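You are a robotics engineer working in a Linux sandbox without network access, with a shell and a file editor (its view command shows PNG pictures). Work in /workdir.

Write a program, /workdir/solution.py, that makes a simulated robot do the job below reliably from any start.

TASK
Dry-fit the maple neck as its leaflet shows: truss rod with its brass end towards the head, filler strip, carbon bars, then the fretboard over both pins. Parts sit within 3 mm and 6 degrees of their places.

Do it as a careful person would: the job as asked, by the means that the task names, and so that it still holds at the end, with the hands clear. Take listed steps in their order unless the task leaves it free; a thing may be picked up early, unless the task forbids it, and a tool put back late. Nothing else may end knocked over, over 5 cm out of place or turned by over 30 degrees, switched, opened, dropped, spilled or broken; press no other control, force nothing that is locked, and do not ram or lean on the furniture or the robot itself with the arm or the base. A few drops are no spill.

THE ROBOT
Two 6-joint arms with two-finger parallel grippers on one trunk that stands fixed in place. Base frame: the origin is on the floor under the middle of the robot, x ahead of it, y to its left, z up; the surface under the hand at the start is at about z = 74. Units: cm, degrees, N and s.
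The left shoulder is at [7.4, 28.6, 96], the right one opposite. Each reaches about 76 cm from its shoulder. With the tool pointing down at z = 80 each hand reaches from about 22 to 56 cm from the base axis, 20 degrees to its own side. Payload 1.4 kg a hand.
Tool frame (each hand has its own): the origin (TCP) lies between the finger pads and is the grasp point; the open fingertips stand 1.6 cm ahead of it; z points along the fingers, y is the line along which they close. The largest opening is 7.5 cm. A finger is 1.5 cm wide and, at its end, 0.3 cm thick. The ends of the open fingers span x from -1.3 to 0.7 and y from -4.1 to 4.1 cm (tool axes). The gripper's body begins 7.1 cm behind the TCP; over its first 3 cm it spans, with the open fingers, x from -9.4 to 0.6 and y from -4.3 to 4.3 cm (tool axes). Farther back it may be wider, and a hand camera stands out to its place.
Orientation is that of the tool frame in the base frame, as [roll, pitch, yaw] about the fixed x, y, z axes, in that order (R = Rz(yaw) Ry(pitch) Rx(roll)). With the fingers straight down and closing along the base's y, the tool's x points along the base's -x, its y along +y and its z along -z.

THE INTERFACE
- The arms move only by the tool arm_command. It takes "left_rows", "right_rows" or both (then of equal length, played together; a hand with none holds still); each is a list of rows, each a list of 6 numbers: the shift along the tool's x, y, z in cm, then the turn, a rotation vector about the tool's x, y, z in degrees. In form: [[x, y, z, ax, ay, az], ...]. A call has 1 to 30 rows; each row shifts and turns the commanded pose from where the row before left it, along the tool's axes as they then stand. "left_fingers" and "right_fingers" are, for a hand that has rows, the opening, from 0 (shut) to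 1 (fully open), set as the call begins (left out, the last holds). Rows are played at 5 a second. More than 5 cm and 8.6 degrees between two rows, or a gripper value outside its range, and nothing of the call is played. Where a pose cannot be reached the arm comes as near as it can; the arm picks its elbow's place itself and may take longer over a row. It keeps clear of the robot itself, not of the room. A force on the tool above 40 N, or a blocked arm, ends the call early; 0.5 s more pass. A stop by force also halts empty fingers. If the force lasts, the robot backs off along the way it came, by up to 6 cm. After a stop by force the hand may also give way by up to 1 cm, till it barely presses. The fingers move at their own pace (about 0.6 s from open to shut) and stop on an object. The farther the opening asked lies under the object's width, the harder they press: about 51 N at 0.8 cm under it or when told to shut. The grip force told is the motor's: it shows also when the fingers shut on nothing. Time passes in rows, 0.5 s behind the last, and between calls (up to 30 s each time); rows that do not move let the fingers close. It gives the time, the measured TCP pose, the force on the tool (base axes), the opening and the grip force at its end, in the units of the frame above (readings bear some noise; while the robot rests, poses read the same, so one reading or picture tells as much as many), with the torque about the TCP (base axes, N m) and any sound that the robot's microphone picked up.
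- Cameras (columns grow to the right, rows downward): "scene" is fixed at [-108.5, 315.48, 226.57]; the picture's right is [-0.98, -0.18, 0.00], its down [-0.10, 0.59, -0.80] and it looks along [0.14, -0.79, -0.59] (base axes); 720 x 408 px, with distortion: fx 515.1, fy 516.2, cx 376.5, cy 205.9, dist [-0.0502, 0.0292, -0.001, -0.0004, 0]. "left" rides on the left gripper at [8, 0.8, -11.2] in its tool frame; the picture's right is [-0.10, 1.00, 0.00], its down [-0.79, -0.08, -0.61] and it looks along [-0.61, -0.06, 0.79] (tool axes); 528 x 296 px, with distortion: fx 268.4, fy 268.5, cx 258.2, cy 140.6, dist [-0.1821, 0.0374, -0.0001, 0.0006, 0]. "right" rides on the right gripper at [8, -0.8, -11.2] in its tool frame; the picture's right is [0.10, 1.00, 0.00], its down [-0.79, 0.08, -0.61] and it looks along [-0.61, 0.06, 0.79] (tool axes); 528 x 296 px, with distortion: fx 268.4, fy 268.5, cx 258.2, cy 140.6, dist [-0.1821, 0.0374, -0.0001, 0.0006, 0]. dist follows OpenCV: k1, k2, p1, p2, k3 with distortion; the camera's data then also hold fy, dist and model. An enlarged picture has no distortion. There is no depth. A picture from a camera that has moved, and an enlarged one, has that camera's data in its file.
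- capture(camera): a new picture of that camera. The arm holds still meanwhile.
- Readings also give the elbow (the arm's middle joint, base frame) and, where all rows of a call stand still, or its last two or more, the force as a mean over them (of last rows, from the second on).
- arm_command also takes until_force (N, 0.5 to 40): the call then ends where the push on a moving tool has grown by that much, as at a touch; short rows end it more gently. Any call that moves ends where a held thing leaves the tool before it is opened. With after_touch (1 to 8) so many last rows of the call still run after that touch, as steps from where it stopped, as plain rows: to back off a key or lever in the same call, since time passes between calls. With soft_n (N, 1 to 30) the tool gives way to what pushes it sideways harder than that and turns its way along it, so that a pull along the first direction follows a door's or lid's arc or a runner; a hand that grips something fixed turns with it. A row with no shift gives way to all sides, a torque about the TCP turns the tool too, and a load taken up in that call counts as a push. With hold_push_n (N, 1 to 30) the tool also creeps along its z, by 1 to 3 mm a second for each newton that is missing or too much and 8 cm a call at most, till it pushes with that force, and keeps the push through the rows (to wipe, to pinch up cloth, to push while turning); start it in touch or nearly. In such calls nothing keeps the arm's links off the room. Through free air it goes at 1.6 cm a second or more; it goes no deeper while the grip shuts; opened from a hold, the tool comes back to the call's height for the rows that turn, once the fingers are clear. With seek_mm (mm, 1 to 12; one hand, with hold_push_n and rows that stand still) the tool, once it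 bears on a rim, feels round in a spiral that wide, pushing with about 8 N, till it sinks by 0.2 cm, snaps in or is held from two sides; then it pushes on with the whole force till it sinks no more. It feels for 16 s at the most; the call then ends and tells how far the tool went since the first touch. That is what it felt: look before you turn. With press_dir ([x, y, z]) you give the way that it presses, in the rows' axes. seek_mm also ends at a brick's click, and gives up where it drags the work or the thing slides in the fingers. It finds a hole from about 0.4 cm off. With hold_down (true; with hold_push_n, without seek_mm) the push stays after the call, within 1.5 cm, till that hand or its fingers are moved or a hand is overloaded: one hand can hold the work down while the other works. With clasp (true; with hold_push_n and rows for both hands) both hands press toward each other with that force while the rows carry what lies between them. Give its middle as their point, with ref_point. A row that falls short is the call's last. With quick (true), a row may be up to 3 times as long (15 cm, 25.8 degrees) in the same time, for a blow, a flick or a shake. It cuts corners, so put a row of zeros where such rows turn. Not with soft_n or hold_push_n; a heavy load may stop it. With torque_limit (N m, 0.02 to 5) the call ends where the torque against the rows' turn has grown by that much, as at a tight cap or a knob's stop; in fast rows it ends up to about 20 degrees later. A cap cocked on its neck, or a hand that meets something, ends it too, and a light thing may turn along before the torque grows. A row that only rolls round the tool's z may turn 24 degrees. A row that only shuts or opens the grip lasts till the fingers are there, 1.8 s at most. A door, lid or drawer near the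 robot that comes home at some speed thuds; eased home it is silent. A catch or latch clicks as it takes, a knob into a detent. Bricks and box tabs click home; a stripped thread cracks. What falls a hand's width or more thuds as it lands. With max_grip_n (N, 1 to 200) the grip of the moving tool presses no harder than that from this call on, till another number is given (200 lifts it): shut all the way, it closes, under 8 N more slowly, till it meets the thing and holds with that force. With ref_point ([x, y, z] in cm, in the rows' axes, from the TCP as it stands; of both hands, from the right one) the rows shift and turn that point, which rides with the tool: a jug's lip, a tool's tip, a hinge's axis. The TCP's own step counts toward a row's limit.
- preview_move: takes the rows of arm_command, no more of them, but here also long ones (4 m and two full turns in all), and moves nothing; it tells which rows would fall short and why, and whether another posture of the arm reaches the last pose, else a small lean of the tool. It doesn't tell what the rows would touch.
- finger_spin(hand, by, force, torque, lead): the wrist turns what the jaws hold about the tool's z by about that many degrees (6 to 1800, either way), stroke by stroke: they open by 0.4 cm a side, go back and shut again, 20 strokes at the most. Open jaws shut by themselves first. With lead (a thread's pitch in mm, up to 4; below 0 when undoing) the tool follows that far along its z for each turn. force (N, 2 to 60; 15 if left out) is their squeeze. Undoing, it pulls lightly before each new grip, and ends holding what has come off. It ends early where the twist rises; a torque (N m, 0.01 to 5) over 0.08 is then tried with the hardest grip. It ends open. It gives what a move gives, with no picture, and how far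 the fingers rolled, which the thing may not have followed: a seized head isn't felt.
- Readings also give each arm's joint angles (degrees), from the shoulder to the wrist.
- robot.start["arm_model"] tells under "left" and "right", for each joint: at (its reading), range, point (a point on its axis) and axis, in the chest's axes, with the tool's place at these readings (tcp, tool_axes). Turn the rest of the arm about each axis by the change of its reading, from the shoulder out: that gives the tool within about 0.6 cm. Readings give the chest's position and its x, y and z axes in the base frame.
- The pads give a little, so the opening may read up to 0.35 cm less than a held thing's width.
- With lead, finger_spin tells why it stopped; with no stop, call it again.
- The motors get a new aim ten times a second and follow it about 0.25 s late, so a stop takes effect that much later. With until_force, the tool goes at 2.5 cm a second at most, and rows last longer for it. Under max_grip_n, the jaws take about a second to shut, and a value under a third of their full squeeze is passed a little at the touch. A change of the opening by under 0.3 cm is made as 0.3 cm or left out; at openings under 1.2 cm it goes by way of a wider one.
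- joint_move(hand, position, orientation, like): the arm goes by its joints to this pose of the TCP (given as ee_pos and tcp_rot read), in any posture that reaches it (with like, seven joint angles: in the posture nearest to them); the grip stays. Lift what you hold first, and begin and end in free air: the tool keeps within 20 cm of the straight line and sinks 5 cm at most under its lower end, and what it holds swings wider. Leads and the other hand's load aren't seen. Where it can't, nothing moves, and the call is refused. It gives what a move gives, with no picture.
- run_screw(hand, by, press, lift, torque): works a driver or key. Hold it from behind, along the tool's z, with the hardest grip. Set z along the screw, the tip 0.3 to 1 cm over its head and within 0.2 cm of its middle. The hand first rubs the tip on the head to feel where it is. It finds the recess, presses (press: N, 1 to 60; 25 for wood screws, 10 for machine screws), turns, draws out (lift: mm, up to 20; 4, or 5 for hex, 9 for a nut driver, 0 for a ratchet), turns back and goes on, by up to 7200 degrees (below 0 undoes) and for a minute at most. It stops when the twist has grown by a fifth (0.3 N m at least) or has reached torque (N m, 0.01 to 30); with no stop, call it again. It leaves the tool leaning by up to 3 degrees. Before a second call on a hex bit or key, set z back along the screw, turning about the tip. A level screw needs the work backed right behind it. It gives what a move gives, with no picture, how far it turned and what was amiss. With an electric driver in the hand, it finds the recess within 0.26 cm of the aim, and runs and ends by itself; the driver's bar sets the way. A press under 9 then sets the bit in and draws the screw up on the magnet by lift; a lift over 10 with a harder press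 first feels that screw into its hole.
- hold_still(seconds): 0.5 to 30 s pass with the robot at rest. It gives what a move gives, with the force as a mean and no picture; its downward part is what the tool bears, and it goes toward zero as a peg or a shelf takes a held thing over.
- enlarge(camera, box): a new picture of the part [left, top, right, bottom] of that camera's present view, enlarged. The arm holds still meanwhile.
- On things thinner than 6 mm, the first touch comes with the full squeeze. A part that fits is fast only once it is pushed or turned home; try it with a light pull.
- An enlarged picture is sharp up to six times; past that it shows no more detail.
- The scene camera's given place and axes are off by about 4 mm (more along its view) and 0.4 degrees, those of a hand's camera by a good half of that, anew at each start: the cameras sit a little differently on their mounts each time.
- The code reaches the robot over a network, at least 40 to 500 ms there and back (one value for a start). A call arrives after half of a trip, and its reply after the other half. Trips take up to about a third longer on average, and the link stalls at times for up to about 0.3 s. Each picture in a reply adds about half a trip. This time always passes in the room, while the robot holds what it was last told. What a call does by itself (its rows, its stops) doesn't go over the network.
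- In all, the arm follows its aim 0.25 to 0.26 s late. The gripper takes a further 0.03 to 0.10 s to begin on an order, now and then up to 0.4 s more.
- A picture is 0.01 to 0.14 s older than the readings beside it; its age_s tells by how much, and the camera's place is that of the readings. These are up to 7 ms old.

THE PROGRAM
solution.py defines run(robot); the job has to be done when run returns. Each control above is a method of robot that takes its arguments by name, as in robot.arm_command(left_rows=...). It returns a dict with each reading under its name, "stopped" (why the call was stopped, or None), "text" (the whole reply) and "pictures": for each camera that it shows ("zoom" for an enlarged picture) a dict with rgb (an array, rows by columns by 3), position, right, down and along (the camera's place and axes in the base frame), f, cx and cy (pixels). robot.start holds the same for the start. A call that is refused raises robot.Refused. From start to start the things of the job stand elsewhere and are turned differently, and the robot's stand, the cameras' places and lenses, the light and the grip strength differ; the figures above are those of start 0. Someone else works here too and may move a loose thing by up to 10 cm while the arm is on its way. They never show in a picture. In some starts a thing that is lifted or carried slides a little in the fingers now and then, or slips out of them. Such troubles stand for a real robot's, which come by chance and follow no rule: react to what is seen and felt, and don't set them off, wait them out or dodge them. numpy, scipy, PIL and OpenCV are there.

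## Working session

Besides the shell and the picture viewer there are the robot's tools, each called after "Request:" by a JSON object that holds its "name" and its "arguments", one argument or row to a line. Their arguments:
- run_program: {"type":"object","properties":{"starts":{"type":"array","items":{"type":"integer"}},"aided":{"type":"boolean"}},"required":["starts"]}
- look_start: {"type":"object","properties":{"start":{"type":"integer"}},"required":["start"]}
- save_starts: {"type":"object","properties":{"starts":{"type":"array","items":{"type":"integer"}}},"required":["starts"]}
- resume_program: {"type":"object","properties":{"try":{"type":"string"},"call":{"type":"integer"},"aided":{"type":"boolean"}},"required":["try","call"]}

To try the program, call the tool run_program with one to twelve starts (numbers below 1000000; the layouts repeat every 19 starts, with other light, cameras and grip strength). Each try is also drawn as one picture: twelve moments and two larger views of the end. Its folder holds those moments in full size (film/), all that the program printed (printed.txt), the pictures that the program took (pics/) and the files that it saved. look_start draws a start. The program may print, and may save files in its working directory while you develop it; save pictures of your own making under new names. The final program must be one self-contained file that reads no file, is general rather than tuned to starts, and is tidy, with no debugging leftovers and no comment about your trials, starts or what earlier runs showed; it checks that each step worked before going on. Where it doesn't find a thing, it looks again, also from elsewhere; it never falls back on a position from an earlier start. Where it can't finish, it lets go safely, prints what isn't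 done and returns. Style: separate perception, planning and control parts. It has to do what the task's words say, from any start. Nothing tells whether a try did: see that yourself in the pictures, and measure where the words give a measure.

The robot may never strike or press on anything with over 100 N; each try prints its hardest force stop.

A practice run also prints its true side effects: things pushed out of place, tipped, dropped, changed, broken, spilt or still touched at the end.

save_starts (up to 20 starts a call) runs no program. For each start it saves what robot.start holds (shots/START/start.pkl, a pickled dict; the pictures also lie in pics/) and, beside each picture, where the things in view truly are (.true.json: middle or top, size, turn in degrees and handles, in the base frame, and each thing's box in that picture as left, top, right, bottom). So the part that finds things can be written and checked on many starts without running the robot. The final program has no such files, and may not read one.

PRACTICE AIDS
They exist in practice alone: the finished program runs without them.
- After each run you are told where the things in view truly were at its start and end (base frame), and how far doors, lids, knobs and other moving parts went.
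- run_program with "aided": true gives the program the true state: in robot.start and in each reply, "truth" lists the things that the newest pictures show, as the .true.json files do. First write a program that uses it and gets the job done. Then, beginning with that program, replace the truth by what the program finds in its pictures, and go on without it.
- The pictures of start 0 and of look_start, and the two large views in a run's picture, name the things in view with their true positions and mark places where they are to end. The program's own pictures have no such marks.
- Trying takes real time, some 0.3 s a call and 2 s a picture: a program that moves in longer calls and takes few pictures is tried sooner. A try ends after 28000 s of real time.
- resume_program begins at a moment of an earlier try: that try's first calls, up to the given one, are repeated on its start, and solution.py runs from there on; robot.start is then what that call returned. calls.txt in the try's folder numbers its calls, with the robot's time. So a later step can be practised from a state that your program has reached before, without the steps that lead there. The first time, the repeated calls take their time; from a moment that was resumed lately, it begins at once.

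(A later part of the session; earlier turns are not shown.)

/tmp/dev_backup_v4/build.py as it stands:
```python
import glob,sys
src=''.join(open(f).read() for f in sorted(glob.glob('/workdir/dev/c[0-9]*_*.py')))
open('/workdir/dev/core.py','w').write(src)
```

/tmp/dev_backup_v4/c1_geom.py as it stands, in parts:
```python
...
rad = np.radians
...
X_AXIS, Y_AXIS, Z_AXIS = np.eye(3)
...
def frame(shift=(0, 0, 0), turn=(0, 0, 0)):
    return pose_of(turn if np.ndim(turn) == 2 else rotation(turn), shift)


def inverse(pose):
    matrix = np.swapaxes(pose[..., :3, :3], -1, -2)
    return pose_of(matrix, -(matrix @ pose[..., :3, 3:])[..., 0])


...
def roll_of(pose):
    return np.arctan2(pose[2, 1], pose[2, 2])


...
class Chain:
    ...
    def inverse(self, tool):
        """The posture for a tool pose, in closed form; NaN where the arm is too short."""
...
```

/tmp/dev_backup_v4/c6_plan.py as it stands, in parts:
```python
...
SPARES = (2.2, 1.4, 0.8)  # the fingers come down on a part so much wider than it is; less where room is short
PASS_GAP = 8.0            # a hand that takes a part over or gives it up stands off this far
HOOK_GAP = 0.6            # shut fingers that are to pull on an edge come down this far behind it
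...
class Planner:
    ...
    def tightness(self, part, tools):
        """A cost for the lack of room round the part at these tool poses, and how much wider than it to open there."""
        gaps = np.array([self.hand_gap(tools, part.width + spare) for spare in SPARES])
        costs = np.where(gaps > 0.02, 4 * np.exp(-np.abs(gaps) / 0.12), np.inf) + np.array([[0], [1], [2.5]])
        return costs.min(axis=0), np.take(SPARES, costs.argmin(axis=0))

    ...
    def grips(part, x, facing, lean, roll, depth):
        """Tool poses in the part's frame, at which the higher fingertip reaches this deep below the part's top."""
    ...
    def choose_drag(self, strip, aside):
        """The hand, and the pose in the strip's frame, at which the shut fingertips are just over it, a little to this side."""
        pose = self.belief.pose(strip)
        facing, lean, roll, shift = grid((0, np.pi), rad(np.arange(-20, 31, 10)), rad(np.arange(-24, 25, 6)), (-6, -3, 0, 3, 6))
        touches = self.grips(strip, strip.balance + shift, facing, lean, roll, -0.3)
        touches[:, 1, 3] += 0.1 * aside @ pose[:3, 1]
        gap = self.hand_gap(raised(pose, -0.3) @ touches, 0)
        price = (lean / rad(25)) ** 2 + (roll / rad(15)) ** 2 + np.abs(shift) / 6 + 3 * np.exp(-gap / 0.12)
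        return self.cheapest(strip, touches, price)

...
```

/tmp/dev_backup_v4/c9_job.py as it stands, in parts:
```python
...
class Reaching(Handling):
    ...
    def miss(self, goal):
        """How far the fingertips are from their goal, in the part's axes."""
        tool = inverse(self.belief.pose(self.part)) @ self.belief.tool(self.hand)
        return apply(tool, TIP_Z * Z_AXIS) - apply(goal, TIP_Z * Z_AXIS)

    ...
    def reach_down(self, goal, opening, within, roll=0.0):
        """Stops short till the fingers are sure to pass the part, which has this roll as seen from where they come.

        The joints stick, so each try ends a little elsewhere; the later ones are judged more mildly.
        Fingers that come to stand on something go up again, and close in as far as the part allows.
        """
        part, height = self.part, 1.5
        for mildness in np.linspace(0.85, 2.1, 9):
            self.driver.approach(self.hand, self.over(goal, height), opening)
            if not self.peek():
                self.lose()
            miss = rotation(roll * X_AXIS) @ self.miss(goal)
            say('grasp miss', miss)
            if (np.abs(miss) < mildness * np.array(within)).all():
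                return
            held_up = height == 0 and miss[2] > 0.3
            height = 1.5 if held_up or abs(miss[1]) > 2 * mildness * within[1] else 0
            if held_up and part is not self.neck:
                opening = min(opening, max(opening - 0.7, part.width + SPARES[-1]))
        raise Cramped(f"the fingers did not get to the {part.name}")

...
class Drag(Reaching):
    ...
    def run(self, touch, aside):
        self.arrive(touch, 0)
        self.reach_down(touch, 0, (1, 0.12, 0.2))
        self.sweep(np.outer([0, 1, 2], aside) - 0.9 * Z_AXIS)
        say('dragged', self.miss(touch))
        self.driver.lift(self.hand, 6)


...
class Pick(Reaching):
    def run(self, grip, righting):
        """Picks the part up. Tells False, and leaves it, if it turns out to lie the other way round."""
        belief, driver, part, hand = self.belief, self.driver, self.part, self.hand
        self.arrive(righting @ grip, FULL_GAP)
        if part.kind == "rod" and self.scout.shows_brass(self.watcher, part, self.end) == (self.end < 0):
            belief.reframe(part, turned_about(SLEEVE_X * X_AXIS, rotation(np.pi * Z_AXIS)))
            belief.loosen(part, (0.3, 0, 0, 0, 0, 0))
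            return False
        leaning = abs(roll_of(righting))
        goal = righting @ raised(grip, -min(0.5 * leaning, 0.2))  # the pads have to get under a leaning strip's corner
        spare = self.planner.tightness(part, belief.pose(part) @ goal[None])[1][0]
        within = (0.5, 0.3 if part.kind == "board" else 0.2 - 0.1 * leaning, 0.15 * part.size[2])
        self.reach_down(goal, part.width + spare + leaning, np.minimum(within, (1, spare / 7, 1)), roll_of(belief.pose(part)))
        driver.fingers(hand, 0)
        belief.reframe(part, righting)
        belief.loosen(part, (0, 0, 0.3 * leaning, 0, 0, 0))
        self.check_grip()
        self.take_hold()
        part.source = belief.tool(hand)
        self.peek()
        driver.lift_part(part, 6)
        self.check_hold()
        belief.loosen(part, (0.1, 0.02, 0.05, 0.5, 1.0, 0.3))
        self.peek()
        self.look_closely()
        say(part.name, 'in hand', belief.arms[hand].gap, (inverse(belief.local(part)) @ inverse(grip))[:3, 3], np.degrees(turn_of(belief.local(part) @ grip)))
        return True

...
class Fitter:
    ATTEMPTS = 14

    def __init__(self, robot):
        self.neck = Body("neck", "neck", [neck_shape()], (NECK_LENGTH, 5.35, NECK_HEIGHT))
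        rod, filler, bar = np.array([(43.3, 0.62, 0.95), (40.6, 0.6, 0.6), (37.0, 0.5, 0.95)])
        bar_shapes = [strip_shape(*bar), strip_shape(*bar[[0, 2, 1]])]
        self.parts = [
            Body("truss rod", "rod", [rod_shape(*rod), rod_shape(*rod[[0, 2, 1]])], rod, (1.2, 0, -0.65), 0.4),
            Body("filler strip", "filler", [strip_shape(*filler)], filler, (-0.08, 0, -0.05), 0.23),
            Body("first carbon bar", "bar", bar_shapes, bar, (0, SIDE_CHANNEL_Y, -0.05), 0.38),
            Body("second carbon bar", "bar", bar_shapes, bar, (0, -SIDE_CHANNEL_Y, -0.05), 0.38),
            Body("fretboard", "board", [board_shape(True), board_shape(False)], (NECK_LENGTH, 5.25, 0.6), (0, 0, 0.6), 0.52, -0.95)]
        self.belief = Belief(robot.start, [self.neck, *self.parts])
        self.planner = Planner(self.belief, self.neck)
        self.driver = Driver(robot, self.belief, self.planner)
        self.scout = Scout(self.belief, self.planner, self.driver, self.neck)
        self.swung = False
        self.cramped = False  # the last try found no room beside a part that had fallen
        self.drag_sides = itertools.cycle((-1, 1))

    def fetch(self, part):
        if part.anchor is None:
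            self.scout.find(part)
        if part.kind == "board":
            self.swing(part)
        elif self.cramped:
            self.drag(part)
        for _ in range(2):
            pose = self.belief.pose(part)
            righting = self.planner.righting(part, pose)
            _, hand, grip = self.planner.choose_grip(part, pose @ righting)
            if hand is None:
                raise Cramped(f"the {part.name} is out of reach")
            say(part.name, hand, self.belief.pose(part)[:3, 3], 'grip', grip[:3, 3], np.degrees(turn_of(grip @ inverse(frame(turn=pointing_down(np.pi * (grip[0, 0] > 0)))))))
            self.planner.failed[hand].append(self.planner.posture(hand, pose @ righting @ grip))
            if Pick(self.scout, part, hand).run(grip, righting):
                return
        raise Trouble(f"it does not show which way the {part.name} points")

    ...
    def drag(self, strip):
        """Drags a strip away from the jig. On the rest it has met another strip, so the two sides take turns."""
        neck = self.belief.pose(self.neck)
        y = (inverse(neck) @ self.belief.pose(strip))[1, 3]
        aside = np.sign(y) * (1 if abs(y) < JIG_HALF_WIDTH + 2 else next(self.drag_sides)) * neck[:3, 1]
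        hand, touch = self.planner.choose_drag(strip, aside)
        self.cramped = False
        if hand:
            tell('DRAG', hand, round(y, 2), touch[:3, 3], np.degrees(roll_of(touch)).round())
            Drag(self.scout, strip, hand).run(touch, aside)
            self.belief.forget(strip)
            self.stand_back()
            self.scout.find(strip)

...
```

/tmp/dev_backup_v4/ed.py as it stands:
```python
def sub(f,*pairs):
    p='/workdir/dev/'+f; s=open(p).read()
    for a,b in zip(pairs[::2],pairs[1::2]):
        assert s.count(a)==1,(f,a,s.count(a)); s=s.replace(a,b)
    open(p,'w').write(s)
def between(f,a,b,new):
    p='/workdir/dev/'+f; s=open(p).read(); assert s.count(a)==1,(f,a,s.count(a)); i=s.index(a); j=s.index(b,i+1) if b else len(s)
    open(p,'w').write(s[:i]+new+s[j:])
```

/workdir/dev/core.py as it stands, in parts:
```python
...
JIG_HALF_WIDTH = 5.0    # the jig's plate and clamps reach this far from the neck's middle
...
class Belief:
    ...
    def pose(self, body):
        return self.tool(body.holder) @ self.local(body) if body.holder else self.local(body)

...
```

View /workdir/v/s.png

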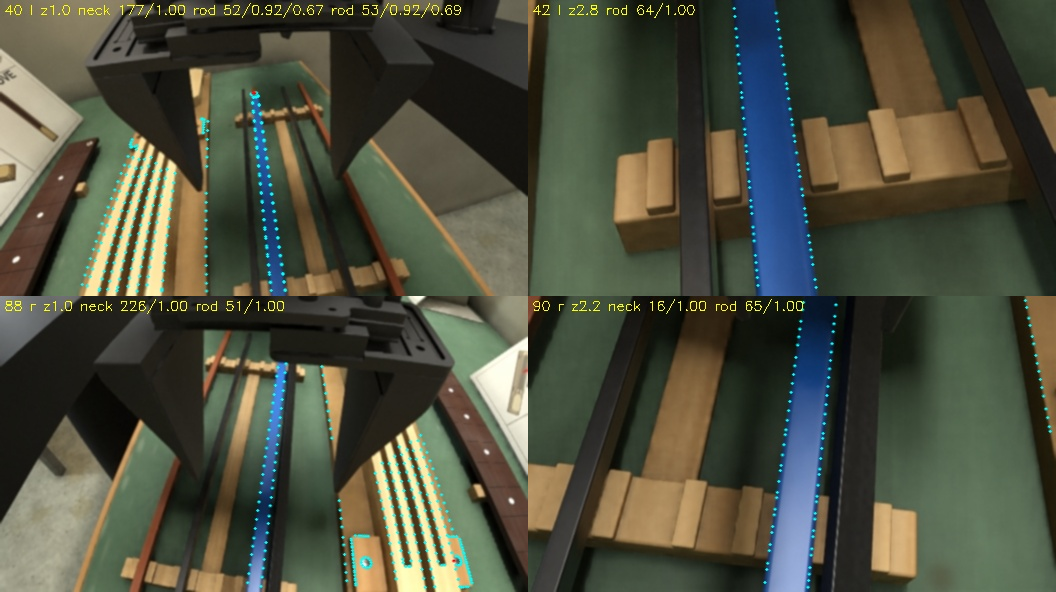

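```bash
cd /workdir/dev; PYTHONPATH=. python3 - <<'EOF'
from ed import *
sub('c9_job.py','''            if held_up and part is not self.neck:
                opening = min(opening, max(opening - 0.7, part.width + SPARES[-1]))
''','''            if held_up and part is not self.neck and opening > part.width + 2 * abs(miss[1]):
                opening = max(opening - 0.7, part.width + LEAST_SPARE)
''')
sub('c9_job.py','''        spare = self.planner.tightness(part, belief.pose(part) @ goal[None])[1][0]
        within = (0.5, 0.3 if part.kind == "board" else 0.2 - 0.1 * leaning, 0.15 * part.size[2])
        self.reach_down(goal, part.width + spare + leaning, np.minimum(within, (1, spare / 7, 1)), roll_of(belief.pose(part)))
''','''        spare = self.planner.tightness(part, belief.pose(part) @ goal[None])[1][0]
        if part.disturbed and part.kind != "board":  # it may lie close to another strip
            spare = SPARES[-1]
        within = (0.5, 0.3 if part.kind == "board" else 0.2 - 0.1 * leaning, 0.15 * part.size[2])
        self.reach_down(goal, part.width + spare + leaning, within, roll_of(belief.pose(part)))
''')
sub('c9_job.py','''        self.reach_down(touch, 0, (1, 0.12, 0.2))
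''','''        self.reach_down(touch, 0, (1, 0.12, 0.2), roll_of(self.belief.pose(self.part)))
''')
sub('c6_plan.py','''PASS_GAP = 8.0 ''','''LEAST_SPARE = 0.45        # and no more than this after they have come to stand on something beside it
PASS_GAP = 8.0 ''')
sub('c6_plan.py','''        touches = self.grips(strip, strip.balance + shift, facing, lean, roll, -0.3)
        touches[:, 1, 3] += 0.1 * aside @ pose[:3, 1]
''','''        top = frame(np.clip(roll_of(pose) / rad(30), -1, 1) * strip.width / 2 * Y_AXIS, -roll_of(pose) * X_AXIS)
        touches = top @ frame(0.1 * (aside @ (pose @ top)[:3, 1]) * Y_AXIS) @ self.grips(strip, shift, facing, lean, roll, -0.3)
''')
sub('c9_job.py','''        elif self.cramped:
            self.drag(part)
''','''        elif self.cramped:
            self.drag(part)
''')
sub('c9_job.py','''        """Drags a strip away from the jig. On the rest it has met another strip, so the two sides take turns."""
        neck = self.belief.pose(self.neck)
        y = (inverse(neck) @ self.belief.pose(strip))[1, 3]
        aside = np.sign(y) * (1 if abs(y) < JIG_HALF_WIDTH + 2 else next(self.drag_sides)) * neck[:3, 1]
        hand, touch = self.planner.choose_drag(strip, aside)
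        self.cramped = False
        if hand:
''','''        """Drags a strip away from the jig. One that has met another strip is dragged every other time, to either side in turn."""
        neck = self.belief.pose(self.neck)
        y = (inverse(neck) @ self.belief.pose(strip))[1, 3]
        aside = np.sign(y) * (1 if abs(y) < JIG_HALF_WIDTH + 2 else next(self.drag_sides)) * neck[:3, 1]
        hand, touch = self.planner.choose_drag(strip, aside)
        self.cramped = False
        if hand and aside.any():
''')
sub('c9_job.py','''        self.drag_sides = itertools.cycle((-1, 1))''','''        self.drag_sides = itertools.cycle((0, 1, 0, -1))''')
sub('c9_job.py','''    ATTEMPTS = 14''','''    ATTEMPTS = 18''')
EOF
cd ..; python3 dev/build.py; grep -n "def roll_of" -A4 dev/c1_geom.py; grep -n "def frame" -A8 dev/c1_geom.py; cat dev/sol_drop2.py
```

```text
74:def roll_of(pose):
75-    return np.arctan2(pose[2, 1], pose[2, 2])
76-
77-
78-class Hull:
42:def frame(shift=(0, 0, 0), turn=(0, 0, 0)):
43-    return pose_of(turn if np.ndim(turn) == 2 else rotation(turn), shift)
44-
45-
46-def inverse(pose):
47-    matrix = np.swapaxes(pose[..., :3, :3], -1, -2)
48-    return pose_of(matrix, -(matrix @ pose[..., :3, 3:])[..., 0])
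49-
50-
import sys; sys.path.insert(0,'/workdir/dev')
from harness import *
import json,os
names={'rod':'truss rod','filler':'mahogany filler strip','bar':'carbon bar','board':'slotted fretboard'}
CFG=json.load(open('/workdir/dev/drop.json'))
def job(robot):
    F=Fitter(robot); B=F.belief; D=F.driver; key=int(abs(robot.start['left_ee_pos'][0])*1000); rng=np.random.default_rng(key+CFG.get('seeds',{}).get(str(key),CFG['seed']))
    def truth(part,p):
        T=[t for h in HANDS for t in robot.r.capture(camera=h).get('truth',[]) if t['name']==names[part.kind]] if hasattr(robot,'r') else []
        if not T: return None
        N=inverse(B.pose(F.neck))
        if part.kind=='bar': T=[t for t in T if not(abs(t['centre'][2]-76.9)<.06 and t['tilt']<3)] or T
        t=min(T,key=lambda t:np.hypot(*(np.array(t['centre'][:2])-p[:2]))); c=apply(N,np.array(t['centre'],float))
        return f"x {c[0]:.1f} out {c[1]*F.planner.outward():.1f} yaw {(t['yaw']-np.degrees(heading(B.pose(F.neck)))+90)%180-90:.0f} tilt {t['tilt']} z {np.subtract(t['foot_top_z'],74).round(1)}"
    plan={}
    def drop(part,how):
        h=part.holder; P=B.pose(part)
        D.fingers(h,min(part.width+.8,7.5)); D.fingers(h,0)
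        tell('DROP',part.kind,how,'from z %.1f'%(P[2,3]-74),'->',truth(part,P[:3,3])); plan.pop(part.name); raise Trouble('dropped')
    lift,travel=D.lift_part,D.travel
    def lift_part(part,height):
        lift(part,height)
        if plan.get(part.name)=='lift': drop(part,'lift')
    def trav(hand,joints,opening=None):
        held=B.held(hand)
        if held and plan.get(held[0].name)=='carry':
            f=rng.uniform(.1,1); D.follow(hand,[B.joints(hand)+f*(joints-B.joints(hand))],14); drop(held[0],'carry %.1f'%f)
        travel(hand,joints,opening)
    D.lift_part,D.travel=lift_part,trav
    F.scout.find_neck(); F.ATTEMPTS=CFG['attempts']
    for k in CFG['parts']:
        part=F.parts[k]; plan[part.name]='lift' if rng.random()<CFG['lift'] else 'carry'
        try: F.fit(part); tell('OK',part.name)
        except Trouble as e:
            tell('FAILED',part.name,e,truth(part,part.last_place if part.last_place is not None else np.zeros(3))); B.forget(part); F.stand_back()
            if CFG['stop']: break
def run(robot): main(robot,job)
```

Request:
{"name": "run_program", "arguments": {
  "starts": [257,238],
  "aided": true
}}

```text
start 257: the program ran to its end; ended at 429 s after 335 calls; force stops 0; side effects: none; picture: runs/061_start257/film.png
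truly, at the start (base frame, cm): truss rod middle [31.8, -23.0, 75.7], turned -95.0 degrees; mahogany filler strip middle [25.8, -22.5, 75.5], turned -95.0 degrees; carbon bar middle [28.8, -22.9, 75.7], turned -95.0 degrees; carbon bar middle [34.7, -24.1, 75.7], turned -95.0 degrees; slotted fretboard middle [56.1, -12.9, 75.5], turned -88.0 degrees; tuner bushing middle [26.5, 20.5, 75.6], turned -5.0 degrees; strip rest middle [30.3, -22.6, 74.7], turned -95.0 degrees; tuner bushing middle [26.5, 23.7, 75.6], turned -22.0 degrees; tuner bushing middle [26.5, 26.9, 75.6], turned -39.0 degrees; bushing block middle [26.5, 28.5, 74.8], turned -90.0 degrees; slotted bone nut middle [31.8, 28.5, 74.5], turned -86.0 degrees; tuner bushing middle [26.5, 30.1, 75.6], turned -56.0 degrees; fretboard rest middle [56.1, -12.9, 74.6], turned -88.0 degrees; tuner bushing middle [26.5, 33.3, 75.6], turned -73.0 degrees; tuner bushing middle [26.5, 36.5, 75.6], turned -90.0 degrees
truly, at the end (base frame, cm): slotted fretboard middle [44.0, -15.0, 77.7], turned -90.0 degrees; tuner bushing middle [26.5, 26.9, 75.6], turned -39.0 degrees; tuner bushing middle [26.5, 30.1, 75.6], turned -56.0 degrees; tuner bushing middle [26.5, 23.7, 75.6], turned -22.0 degrees; tuner bushing middle [26.5, 33.3, 75.6], turned -73.0 degrees; bushing block middle [26.5, 28.5, 74.8], turned -90.0 degrees; tuner bushing middle [26.5, 20.5, 75.6], turned -5.0 degrees; slotted bone nut middle [31.8, 28.5, 74.5], turned -86.0 degrees; tuner bushing middle [26.5, 36.5, 75.6], turned -90.0 degrees; strip rest middle [30.3, -22.6, 74.7], turned -94.0 degrees; gold tuner middle [28.6, 43.5, 76.0], turned -90.0 degrees; gold tuner middle [28.6, 49.4, 76.0], turned -95.0 degrees; gold tuner middle [28.6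, 54.8, 76.0], turned -78.0 degrees; neck rest middle [54.0, 47.7, 75.0], turned -90.0 degrees; fretted mahogany neck middle [54.0, 48.5, 77.3], turned -90.0 degrees; fretboard rest middle [56.1, -12.9, 74.6], turned -87.0 degrees
[ 76.0] rod r there True proud [] []
[143.0] retry filler
[176.8] filler r there True proud [] [-0.06 -0.02]
[251.6] bar r there True proud [] []
[333.6] bar r there True proud [] []
[422.4] left True [-0.05 -0.04  0.14 -0.05 -0.03  0.08 -0.05 -0.01  0.03]
real 536 sim 428.5 at 14:41:53

start 238: the program ran to its end; ended at 432 s after 343 calls; force stops 0; side effects: none; picture: runs/061_start238/film.png
truly, at the start (base frame, cm): truss rod middle [31.8, -23.0, 75.7], turned -95.0 degrees; mahogany filler strip middle [25.8, -22.5, 75.5], turned -95.0 degrees; carbon bar middle [28.8, -22.9, 75.7], turned -95.0 degrees; carbon bar middle [34.7, -24.1, 75.7], turned -95.0 degrees; slotted fretboard middle [56.1, -12.9, 75.5], turned -88.0 degrees; strip rest middle [30.3, -22.6, 74.7], turned -95.0 degrees; tuner bushing middle [26.5, 20.5, 75.6], turned -5.0 degrees; tuner bushing middle [26.5, 23.7, 75.6], turned -22.0 degrees; tuner bushing middle [26.5, 26.9, 75.6], turned -39.0 degrees; bushing block middle [26.5, 28.5, 74.8], turned -90.0 degrees; slotted bone nut middle [31.8, 28.5, 74.5], turned -86.0 degrees; fretboard rest middle [56.1, -12.9, 74.6], turned -88.0 degrees; tuner bushing middle [26.5, 30.1, 75.6], turned -56.0 degrees; tuner bushing middle [26.5, 33.3, 75.6], turned -73.0 degrees; tuner bushing middle [26.5, 36.5, 75.6], turned -90.0 degrees
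truly, at the end (base frame, cm): slotted fretboard middle [44.0, -15.0, 77.7], turned -90.0 degrees; bushing block middle [26.5, 28.5, 74.8], turned -90.0 degrees; strip rest middle [30.3, -22.6, 74.7], turned -94.0 degrees; neck rest middle [54.0, 47.7, 75.0], turned -90.0 degrees; fretboard rest middle [56.1, -12.9, 74.6], turned -88.0 degrees; fretted mahogany neck middle [54.0, 48.5, 77.3], turned -90.0 degrees
[ 53.5] retry rod
[ 87.1] rod r there True proud [] []
[172.3] filler r there True proud [] [-0.06 -0.06]
[226.8] retry bar
[264.1] bar r there True proud [] []
[341.5] bar r there True proud [] []
[425.4] left True [-0.01  0.02  0.08 -0.01  0.03  0.05 -0.01  0.03  0.01]
real 527 sim 431.5 at 14:41:48
```

```bash
cd /workdir; sed -i "s/f=rng.uniform(.1,1);/f=rng.uniform(*CFG.get('f',(.1,1)));/" dev/sol_drop2.py; echo '{"seed":11,"attempts":9,"parts":[0,1,2],"lift":0.1,"stop":1,"f":[0.08,0.25]}' > dev/drop.json; cp dev/sol_drop2.py solution.py
```

```text
(no output)
```

Request:
{"name": "run_program", "arguments": {
  "starts": [10,0,2,4,9,12,14,1],
  "aided": true
}}

```text
start 10: the program ran to its end; ended at 733 s after 419 calls; force stops 0; side effects: none; picture: runs/062_start10/film.png
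truly, at the start (base frame, cm): truss rod middle [31.8, -23.0, 75.7], turned -95.0 degrees; mahogany filler strip middle [25.8, -22.5, 75.5], turned -95.0 degrees; carbon bar middle [28.8, -22.9, 75.7], turned -95.0 degrees; carbon bar middle [34.7, -24.1, 75.7], turned -95.0 degrees; slotted fretboard middle [56.1, -12.9, 75.5], turned -88.0 degrees; strip rest middle [30.3, -22.6, 74.7], turned -95.0 degrees; tuner bushing middle [26.5, 20.5, 75.6], turned -5.0 degrees; tuner bushing middle [26.5, 23.7, 75.6], turned -22.0 degrees; tuner bushing middle [26.5, 26.9, 75.6], turned -39.0 degrees; fretboard rest middle [56.1, -12.9, 74.6], turned -88.0 degrees; bushing block middle [26.5, 28.5, 74.8], turned -90.0 degrees; slotted bone nut middle [31.8, 28.5, 74.5], turned -86.0 degrees; tuner bushing middle [26.5, 30.1, 75.6], turned -56.0 degrees; tuner bushing middle [26.5, 33.3, 75.6], turned -73.0 degrees
truly, at the end (base frame, cm): truss rod middle [44.0, -16.1, 76.3], turned -90.0 degrees; mahogany filler strip middle [44.0, -15.0, 77.1], turned -90.0 degrees; carbon bar middle [45.4, -15.1, 76.9], turned -90.0 degrees; slotted fretboard middle [56.1, -12.9, 75.5], turned -88.0 degrees; strip rest middle [29.8, -22.5, 74.7], turned -94.0 degrees; fretboard rest middle [56.1, -12.9, 74.6], turned -88.0 degrees; bushing block middle [26.5, 28.5, 74.8], turned -90.0 degrees; neck leaflet middle [72.7, -26.3, 87.3], turned -91.0 degrees
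[ 48.7] TROUBLE the right arm did not finish a move: stopped in row 7 (right hand): the held thing left the tool; the commanded pose is now the measured one
[153.1] DROP rod carry 0.1 from z 8.0 -> x 7.9 out -11.1 yaw -6 tilt 0 z [1.2 2.1]
[153.1] TROUBLE dropped
[233.5] TROUBLE the right arm did not finish a move: stopped in row 8 (right hand): the held thing left the tool; the commanded pose is now the measured one
[257.3] rod r there True proud [1] []
[293.9] rod r there True proud [] []
[293.9] OK truss rod
[342.8] DROP filler lift from z 8.0 -> x 7.5 out -18.6 yaw -5 tilt 2 z [1.1 2.2]
[342.8] TROUBLE dropped
[489.7] filler r there True proud [] [0.04 0.04]
[489.7] OK filler strip
[536.0] DROP bar carry 0.1 from z 8.3 -> x 8.3 out -7.4 yaw -5 tilt 90 z [0.  0.5]
[536.0] TROUBLE dropped
[553.9] bar r there False proud [] []
[611.6] PASS first carbon bar right True
[731.3] bar l there True proud [] []
[731.3] OK first carbon bar
real 768 sim 731.3 at 14:55:32

start 0: the program ran to its end; ended at 561 s after 435 calls; force stops 0; side effects: none; picture: runs/062_start0/film.png
truly, at the start (base frame, cm): truss rod middle [30.7, -10.5, 75.7], turned -96.0 degrees; mahogany filler strip middle [24.7, -9.8, 75.5], turned -96.0 degrees; carbon bar middle [27.7, -10.3, 75.7], turned -96.0 degrees; carbon bar middle [33.6, -11.7, 75.7], turned -96.0 degrees; slotted fretboard middle [56.1, 0.8, 75.5], turned -87.0 degrees; strip rest middle [29.2, -10.0, 74.7], turned -96.0 degrees; tuner bushing middle [26.5, 35.5, 75.6], turned -5.0 degrees; fretboard rest middle [56.1, 0.8, 74.6], turned -87.0 degrees; tuner bushing middle [26.5, 38.7, 75.6], turned -22.0 degrees; tuner bushing middle [26.5, 41.9, 75.6], turned -39.0 degrees; bushing block middle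 [26.5, 43.5, 74.8], turned -90.0 degrees; slotted bone nut middle [31.8, 43.5, 74.5], turned -86.0 degrees
truly, at the end (base frame, cm): truss rod middle [44.0, -1.1, 76.3], turned -90.0 degrees; mahogany filler strip middle [44.0, 0.0, 77.1], turned -90.0 degrees; carbon bar middle [45.4, -0.1, 76.9], turned -90.0 degrees; carbon bar middle [33.3, -11.7, 75.7], turned -96.0 degrees; slotted fretboard middle [56.1, 0.8, 75.5], turned -87.0 degrees; strip rest middle [28.9, -10.1, 74.7], turned -96.0 degrees; fretboard rest middle [56.1, 0.8, 74.6], turned -87.0 degrees; bushing block middle [26.5, 43.5, 74.8], turned -90.0 degrees; neck leaflet middle [72.6, -6.2, 87.3], turned -90.0 degrees
[ 39.2] DROP rod carry 0.2 from z 8.1 -> x 9.9 out -12.6 yaw -9 tilt 0 z [1.2 2.1]
[ 39.2] TROUBLE dropped
[142.6] rod r there True proud [] []
[142.6] OK truss rod
[179.0] DROP filler carry 0.1 from z 8.7 -> x 8.1 out -18.6 yaw -7 tilt 103 z [1.1 2.2]
[179.0] TROUBLE dropped
[195.6] filler r there False proud [] [nan nan]
[272.6] TROUBLE the right arm did not finish a move: stopped in row 3 (right hand): the held thing left the tool; the commanded pose is now the measured one
[394.6] filler l there True proud [] [0.06 0.08]
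[394.6] OK filler strip
[430.6] DROP bar carry 0.1 from z 8.1 -> x 10.8 out -14.5 yaw -8 tilt 1 z [1.1 2.5]
[430.6] TROUBLE dropped
[444.4] bar l there False proud [] []
[560.3] bar l there True proud [] []
[560.3] OK first carbon bar
real 662 sim 560.3 at 14:53:45

start 2: the program ran to its end; ended at 1185 s after 793 calls; force stops 0; side effects: none; picture: runs/062_start2/film.png
truly, at the start (base frame, cm): truss rod middle [35.5, -12.4, 75.7], turned -91.0 degrees; mahogany filler strip middle [29.5, -12.2, 75.5], turned -91.0 degrees; carbon bar middle [32.5, -12.4, 75.7], turned -91.0 degrees; carbon bar middle [38.5, -13.2, 75.7], turned -91.0 degrees; slotted fretboard middle [59.7, -13.9, 75.5], turned -92.0 degrees; strip rest middle [34.0, -12.0, 74.7], turned -91.0 degrees; tuner bushing middle [31.5, 25.5, 75.6], turned -5.0 degrees; tuner bushing middle [31.5, 28.7, 75.6], turned -22.0 degrees; tuner bushing middle [31.5, 31.9, 75.6], turned -39.0 degrees; bushing block middle [31.5, 33.5, 74.8], turned -90.0 degrees; fretboard rest middle [59.7, -13.9, 74.6], turned -92.0 degrees; tuner bushing middle [31.5, 35.1, 75.6], turned -56.0 degrees; slotted bone nut middle [36.8, 33.5, 74.5], turned -86.0 degrees; tuner bushing middle [31.5, 38.3, 75.6], turned -73.0 degrees
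truly, at the end (base frame, cm): truss rod middle [49.0, -11.2, 76.3], turned -90.0 degrees; mahogany filler strip middle [49.0, -9.9, 77.1], turned -90.0 degrees; carbon bar middle [36.4, 14.9, 76.1], turned -44.0 degrees; carbon bar middle [50.4, -10.1, 76.9], turned -90.0 degrees; slotted fretboard middle [59.7, -13.9, 75.5], turned -92.0 degrees; fretboard rest middle [59.7, -13.9, 74.6], turned -92.0 degrees; strip rest middle [34.5, -11.9, 74.7], turned -96.0 degrees; bushing block middle [31.5, 33.5, 74.8], turned -90.0 degrees; neck leaflet middle [76.4, -13.0, 87.3], turned -94.0 degrees; gold tuner middle [33.6, 48.5, 76.0], turned -90.0 degrees
[ 43.3] DROP rod carry 0.2 from z 7.8 -> x 1.6 out -12.4 yaw -0 tilt 90 z [1.1 1.9]
[ 43.3] TROUBLE dropped
[126.8] TROUBLE the fingers did not get to the truss rod
[201.2] TROUBLE the truss rod is not in the fingers
[276.6] TROUBLE the fingers did not get to the truss rod
[321.2] DRAG right -12.17 [-0.05  0.06  1.9 ] 177.0
[414.3] TROUBLE the fingers did not get to the truss rod
[491.0] TROUBLE the fingers did not get to the truss rod
[535.2] DRAG right -12.54 [-0.05  0.29  1.89] 176.0
[627.1] TROUBLE the truss rod is not in the fingers
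[694.5] PASS truss rod left True
[753.3] retry rod
[789.0] rod r there True proud [] []
[789.0] OK truss rod
[828.5] DROP filler carry 0.1 from z 8.4 -> x 0.8 out -15.8 yaw -0 tilt 90 z [1.2 1.8]
[828.5] TROUBLE dropped
[843.9] filler r there False proud [] [nan nan]
[945.0] filler r there True proud [] [-0.04 -0.04]
[945.0] OK filler strip
[984.9] DROP bar carry 0.2 from z 9.0 -> x 0.3 out -12.2 yaw 5 tilt 5 z [1.  3.1]
[984.9] TROUBLE dropped
[1000.7] bar r there False proud [] []
[1087.5] PASS first carbon bar right True
[1184.2] bar l there True proud [] []
[1184.2] OK first carbon bar
real 1281 sim 1184.2 at 15:04:03

start 4: the program ran to its end; ended at 462 s after 351 calls; force stops 0; side effects: none; picture: runs/062_start4/film.png
truly, at the start (base frame, cm): truss rod middle [39.5, -3.1, 75.7], turned -40.0 degrees; mahogany filler strip middle [35.6, -7.7, 75.5], turned -40.0 degrees; carbon bar middle [37.6, -5.5, 75.7], turned -40.0 degrees; carbon bar middle [42.0, -1.4, 75.7], turned -40.0 degrees; slotted fretboard middle [46.4, 25.9, 75.5], turned -48.0 degrees; strip rest middle [38.2, -4.1, 74.7], turned -40.0 degrees; fretboard rest middle [46.4, 25.9, 74.6], turned -48.0 degrees; neck leaflet middle [61.3, 33.3, 87.3], turned -44.0 degrees
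truly, at the end (base frame, cm): mahogany filler strip middle [38.1, 17.0, 77.1], turned -45.0 degrees; carbon bar middle [39.2, 17.9, 76.9], turned -45.0 degrees; carbon bar middle [42.1, -1.3, 75.7], turned -41.0 degrees; slotted fretboard middle [46.4, 25.9, 75.5], turned -48.0 degrees; strip rest middle [38.3, -4.0, 74.7], turned -41.0 degrees; fretboard rest middle [46.4, 25.9, 74.6], turned -48.0 degrees; bushing block middle [-5.0, 35.4, 74.8], turned -45.0 degrees; neck leaflet middle [61.3, 33.3, 87.3], turned -44.0 degrees
[ 45.7] DROP rod carry 0.1 from z 7.0 -> x 13.8 out -11.1 yaw 4 tilt 0 z [1.2 2.1]
[ 45.7] TROUBLE dropped
[151.0] rod l there True proud [] []
[151.0] OK truss rod
[191.7] DROP filler lift from z 7.3 -> x 15.7 out -18.5 yaw 3 tilt 0 z [1.2 1.8]
[191.7] TROUBLE dropped
[281.9] retry filler
[319.1] filler l there True proud [] [ 0. nan]
[319.1] OK filler strip
[356.0] DROP bar carry 0.2 from z 7.8 -> x 13.8 out -11.5 yaw 2 tilt 1 z [1.1 2.5]
[356.0] TROUBLE dropped
[372.6] bar l there False proud [] []
[462.0] bar l there True proud [] []
[462.0] OK first carbon bar
real 553 sim 462.0 at 14:51:59

start 9: the program ran to its end; ended at 670 s after 534 calls; force stops 0; side effects: none; picture: runs/062_start9/film.png
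truly, at the start (base frame, cm): truss rod middle [40.9, 3.7, 75.7], turned -87.0 degrees; mahogany filler strip middle [34.9, 3.4, 75.5], turned -87.0 degrees; carbon bar middle [37.9, 3.5, 75.7], turned -87.0 degrees; carbon bar middle [44.0, 3.0, 75.7], turned -87.0 degrees; slotted fretboard middle [64.7, 0.7, 75.5], turned -91.0 degrees; strip rest middle [39.4, 3.9, 74.7], turned -87.0 degrees; tuner bushing middle [36.5, 35.5, 75.6], turned -5.0 degrees; tuner bushing middle [36.5, 38.7, 75.6], turned -22.0 degrees; tuner bushing middle [36.5, 41.9, 75.6], turned -39.0 degrees; bushing block middle [36.5, 43.5, 74.8], turned -90.0 degrees; tuner bushing middle [36.5, 45.1, 75.6], turned -56.0 degrees; slotted bone nut middle [41.8, 43.5, 74.5], turned -86.0 degrees; tuner bushing middle [36.5, 48.3, 75.6], turned -73.0 degrees; tuner bushing middle [36.5, 51.5, 75.6], turned -90.0 degrees; fretboard rest middle [64.7, 0.7, 74.6], turned -91.0 degrees
truly, at the end (base frame, cm): truss rod middle [54.0, -1.2, 76.3], turned -90.0 degrees; mahogany filler strip middle [54.0, 0.1, 77.1], turned -90.0 degrees; carbon bar middle [55.4, -0.1, 76.9], turned -90.0 degrees; carbon bar middle [43.6, 2.9, 75.7], turned -88.0 degrees; slotted fretboard middle [64.7, 0.7, 75.5], turned -91.0 degrees; strip rest middle [39.1, 4.0, 74.7], turned -88.0 degrees; fretboard rest middle [64.7, 0.7, 74.6], turned -91.0 degrees; bushing block middle [36.5, 43.5, 74.8], turned -90.0 degrees; neck leaflet middle [80.8, 8.5, 87.3], turned -88.0 degrees
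[ 38.5] DROP rod lift from z 7.4 -> x -3.2 out -13.5 yaw 2 tilt 1 z [1.1 2.6]
[ 38.5] TROUBLE dropped
[150.2] rod r there True proud [] []
[150.2] OK truss rod
[186.3] DROP filler carry 0.2 from z 8.7 -> x -0.8 out -14.0 yaw 1 tilt 0 z [1.5 2.1]
[186.3] TROUBLE dropped
[201.3] filler l there False proud [] [nan nan]
[266.6] retry filler
[301.0] filler l there True proud [] [-0.06 -0.04]
[301.0] OK filler strip
[335.0] DROP bar carry 0.2 from z 8.5 -> x -1.6 out -11.7 yaw 1 tilt 90 z [1.2 1.7]
[335.0] TROUBLE dropped
[350.3] bar l there False proud [] []
[586.9] PASS first carbon bar right True
[669.9] bar l there True proud [] []
[669.9] OK first carbon bar
real 803 sim 669.9 at 14:56:33

start 12: the program ran to its end; ended at 643 s after 464 calls; force stops 0; side effects: none; picture: runs/062_start12/film.png
truly, at the start (base frame, cm): truss rod middle [30.3, -17.3, 75.7], turned -91.0 degrees; mahogany filler strip middle [24.3, -17.1, 75.5], turned -91.0 degrees; carbon bar middle [27.3, -17.3, 75.7], turned -91.0 degrees; carbon bar middle [33.3, -18.2, 75.7], turned -91.0 degrees; slotted fretboard middle [55.8, -10.9, 75.5], turned -89.0 degrees; strip rest middle [28.8, -16.9, 74.7], turned -91.0 degrees; tuner bushing middle [26.5, 25.5, 75.6], turned -5.0 degrees; tuner bushing middle [26.5, 28.7, 75.6], turned -22.0 degrees; tuner bushing middle [26.5, 31.9, 75.6], turned -39.0 degrees; bushing block middle [26.5, 33.5, 74.8], turned -90.0 degrees; fretboard rest middle [55.8, -10.9, 74.6], turned -89.0 degrees; slotted bone nut middle [31.8, 33.5, 74.5], turned -86.0 degrees; tuner bushing middle [26.5, 35.1, 75.6], turned -56.0 degrees; tuner bushing middle [26.5, 38.3, 75.6], turned -73.0 degrees
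truly, at the end (base frame, cm): truss rod middle [44.0, -11.1, 76.3], turned -90.0 degrees; mahogany filler strip middle [44.0, -9.8, 77.1], turned -90.0 degrees; carbon bar middle [27.1, -17.1, 75.7], turned -92.0 degrees; carbon bar middle [45.4, -9.9, 76.9], turned -90.0 degrees; slotted fretboard middle [55.8, -10.9, 75.5], turned -89.0 degrees; strip rest middle [28.5, -16.9, 74.7], turned -92.0 degrees; fretboard rest middle [55.8, -10.9, 74.6], turned -89.0 degrees; bushing block middle [26.5, 33.5, 74.8], turned -90.0 degrees; neck leaflet middle [71.9, -12.3, 87.3], turned -89.0 degrees
[ 43.9] DROP rod carry 0.2 from z 8.2 -> x 6.1 out -11.8 yaw -1 tilt 22 z [1.1 2.3]
[ 43.9] TROUBLE dropped
[148.5] retry rod
[178.6] rod r there True proud [] []
[178.6] OK truss rod
[213.1] TROUBLE the filler strip is not in the fingers
[283.5] DROP filler carry 0.1 from z 8.0 -> x 6.6 out -18.1 yaw -2 tilt 90 z [1.2 1.8]
[283.5] TROUBLE dropped
[302.0] filler r there False proud [] [nan nan]
[319.7] TROUBLE the right arm did not finish a move: out of reach
[448.2] filler r there True proud [] [-0.08 -0.1 ]
[448.2] OK filler strip
[490.7] DROP bar carry 0.1 from z 8.1 -> x 7.4 out -8.3 yaw -2 tilt 0 z [0.  0.9]
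[490.7] TROUBLE dropped
[508.6] bar r there False proud [] []
[642.4] bar r there True proud [] []
[642.4] OK first carbon bar
real 719 sim 642.4 at 14:55:07

start 14: the program ran to its end; ended at 561 s after 390 calls; force stops 0; side effects: none; picture: runs/062_start14/film.png
truly, at the start (base frame, cm): truss rod middle [30.5, -7.9, 75.7], turned -97.0 degrees; mahogany filler strip middle [24.6, -7.1, 75.5], turned -97.0 degrees; carbon bar middle [27.6, -7.6, 75.7], turned -97.0 degrees; carbon bar middle [33.4, -9.2, 75.7], turned -97.0 degrees; slotted fretboard middle [56.1, -4.4, 75.5], turned -90.0 degrees; strip rest middle [29.1, -7.4, 74.7], turned -97.0 degrees; fretboard rest middle [56.1, -4.4, 74.6], turned -90.0 degrees; slotted bone nut middle [31.8, 38.5, 74.5], turned -86.0 degrees; bushing block middle [26.5, 38.5, 74.8], turned -90.0 degrees; neck leaflet middle [72.3, -11.2, 87.3], turned -92.0 degrees
truly, at the end (base frame, cm): truss rod middle [44.0, -6.1, 76.3], turned -90.0 degrees; mahogany filler strip middle [44.0, -4.8, 77.1], turned -90.0 degrees; carbon bar middle [45.4, -5.0, 76.9], turned -90.0 degrees; carbon bar middle [32.5, -9.0, 75.6], turned -96.0 degrees; slotted fretboard middle [56.1, -4.4, 75.5], turned -90.0 degrees; strip rest middle [28.3, -7.3, 74.7], turned -96.0 degrees; fretboard rest middle [56.1, -4.4, 74.6], turned -90.0 degrees; bushing block middle [26.5, 38.5, 74.8], turned -90.0 degrees; neck leaflet middle [72.3, -11.2, 87.3], turned -92.0 degrees
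[ 42.2] TROUBLE the right arm did not finish a move: stopped in row 8 (right hand): the held thing left the tool; the commanded pose is now the measured one
[110.9] DROP rod carry 0.2 from z 8.1 -> x 1.9 out -11.8 yaw -4 tilt 0 z [1.2 2.1]
[110.9] TROUBLE dropped
[217.8] rod r there True proud [] []
[217.8] OK truss rod
[255.7] DROP filler carry 0.2 from z 7.5 -> x 2.8 out -13.9 yaw -8 tilt 90 z [1.2 1.8]
[255.7] TROUBLE dropped
[269.7] filler l there False proud [] [nan nan]
[374.6] filler r there True proud [] [-0.1 -0.1]
[374.6] OK filler strip
[413.6] DROP bar lift from z 8.1 -> x 2.1 out -18.0 yaw -6 tilt 90 z [1.2 1.7]
[413.6] TROUBLE dropped
[478.4] PASS first carbon bar left True
[560.5] bar r there True proud [] []
[560.5] OK first carbon bar
real 639 sim 560.5 at 14:53:48

start 1: the program ran to its end; ended at 1087 s after 650 calls; force stops 0; side effects: none; picture: runs/062_start1/film.png
truly, at the start (base frame, cm): truss rod middle [31.2, -19.8, 75.7], turned -137.0 degrees; mahogany filler strip middle [27.1, -15.4, 75.5], turned -137.0 degrees; carbon bar middle [29.1, -17.7, 75.7], turned -137.0 degrees; carbon bar middle [32.6, -22.6, 75.7], turned -137.0 degrees; slotted fretboard middle [44.4, -41.7, 75.5], turned -135.0 degrees; fretboard rest middle [44.4, -41.7, 74.6], turned -135.0 degrees; strip rest middle [30.4, -18.5, 74.7], turned -137.0 degrees; neck leaflet middle [57.5, -50.6, 87.3], turned -134.0 degrees; tuner bushing middle [50.9, 6.4, 75.6], turned -50.0 degrees; tuner bushing middle [53.2, 8.6, 75.6], turned -67.0 degrees; tuner bushing middle [55.4, 10.9, 75.6], turned -84.0 degrees; bushing block middle [56.6, 12.0, 74.8], turned -135.0 degrees; tuner bushing middle [57.7, 13.2, 75.6], turned -101.0 degrees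; slotted bone nut middle [60.3, 8.3, 74.5], turned -131.0 degrees; tuner bushing middle [60.0, 15.4, 75.6], turned -118.0 degrees
truly, at the end (base frame, cm): truss rod middle [37.4, -31.9, 76.3], turned -135.0 degrees; mahogany filler strip middle [38.3, -31.0, 77.1], turned -135.0 degrees; carbon bar middle [33.8, -19.3, 75.7], turned -138.0 degrees; carbon bar middle [39.2, -32.1, 76.9], turned -135.0 degrees; slotted fretboard middle [44.4, -41.7, 75.5], turned -135.0 degrees; strip rest middle [30.3, -18.4, 74.7], turned -136.0 degrees; fretboard rest middle [44.4, -41.7, 74.6], turned -135.0 degrees; slotted bone nut middle [60.3, 8.3, 74.5], turned -131.0 degrees; bushing block middle [56.6, 12.0, 74.8], turned -135.0 degrees; neck leaflet middle [57.5, -50.6, 87.3], turned -134.0 degrees; gold tuner middle [68.7, 21.1, 76.0], turned -135.0 degrees
[ 70.1] DROP rod carry 0.1 from z 7.9 -> x -5.5 out -7.2 yaw -1 tilt 180 z [0.  0.9]
[ 70.1] TROUBLE dropped
[195.9] rod r there True proud [] []
[195.9] OK truss rod
[255.4] DROP filler carry 0.1 from z 7.7 -> x -8.1 out -11.0 yaw -1 tilt 90 z [1.2 1.8]
[255.4] TROUBLE dropped
[273.8] filler r there False proud [] [nan nan]
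[423.3] filler r there True proud [] [-0.08 -0.08]
[423.3] OK filler strip
[475.8] DROP bar carry 0.2 from z 8.3 -> x -5.9 out -11.3 yaw -2 tilt 0 z [1.2 2.1]
[475.8] TROUBLE dropped
[494.2] bar r there False proud [] []
[620.6] TROUBLE the right arm did not finish a move: out of reach
[771.2] TROUBLE the left arm did not finish a move: out of reach
[827.1] TROUBLE the right arm did not finish a move: out of reach
[848.1] TROUBLE the right arm did not finish a move: out of reach
[868.9] TROUBLE the right arm did not finish a move: out of reach
[890.2] TROUBLE the right arm did not finish a move: out of reach
[950.2] PASS first carbon bar right True
[993.3] PASS first carbon bar left False
[1085.5] bar r there True proud [] []
[1085.5] OK first carbon bar
real 1131 sim 1085.5 at 15:02:00
```

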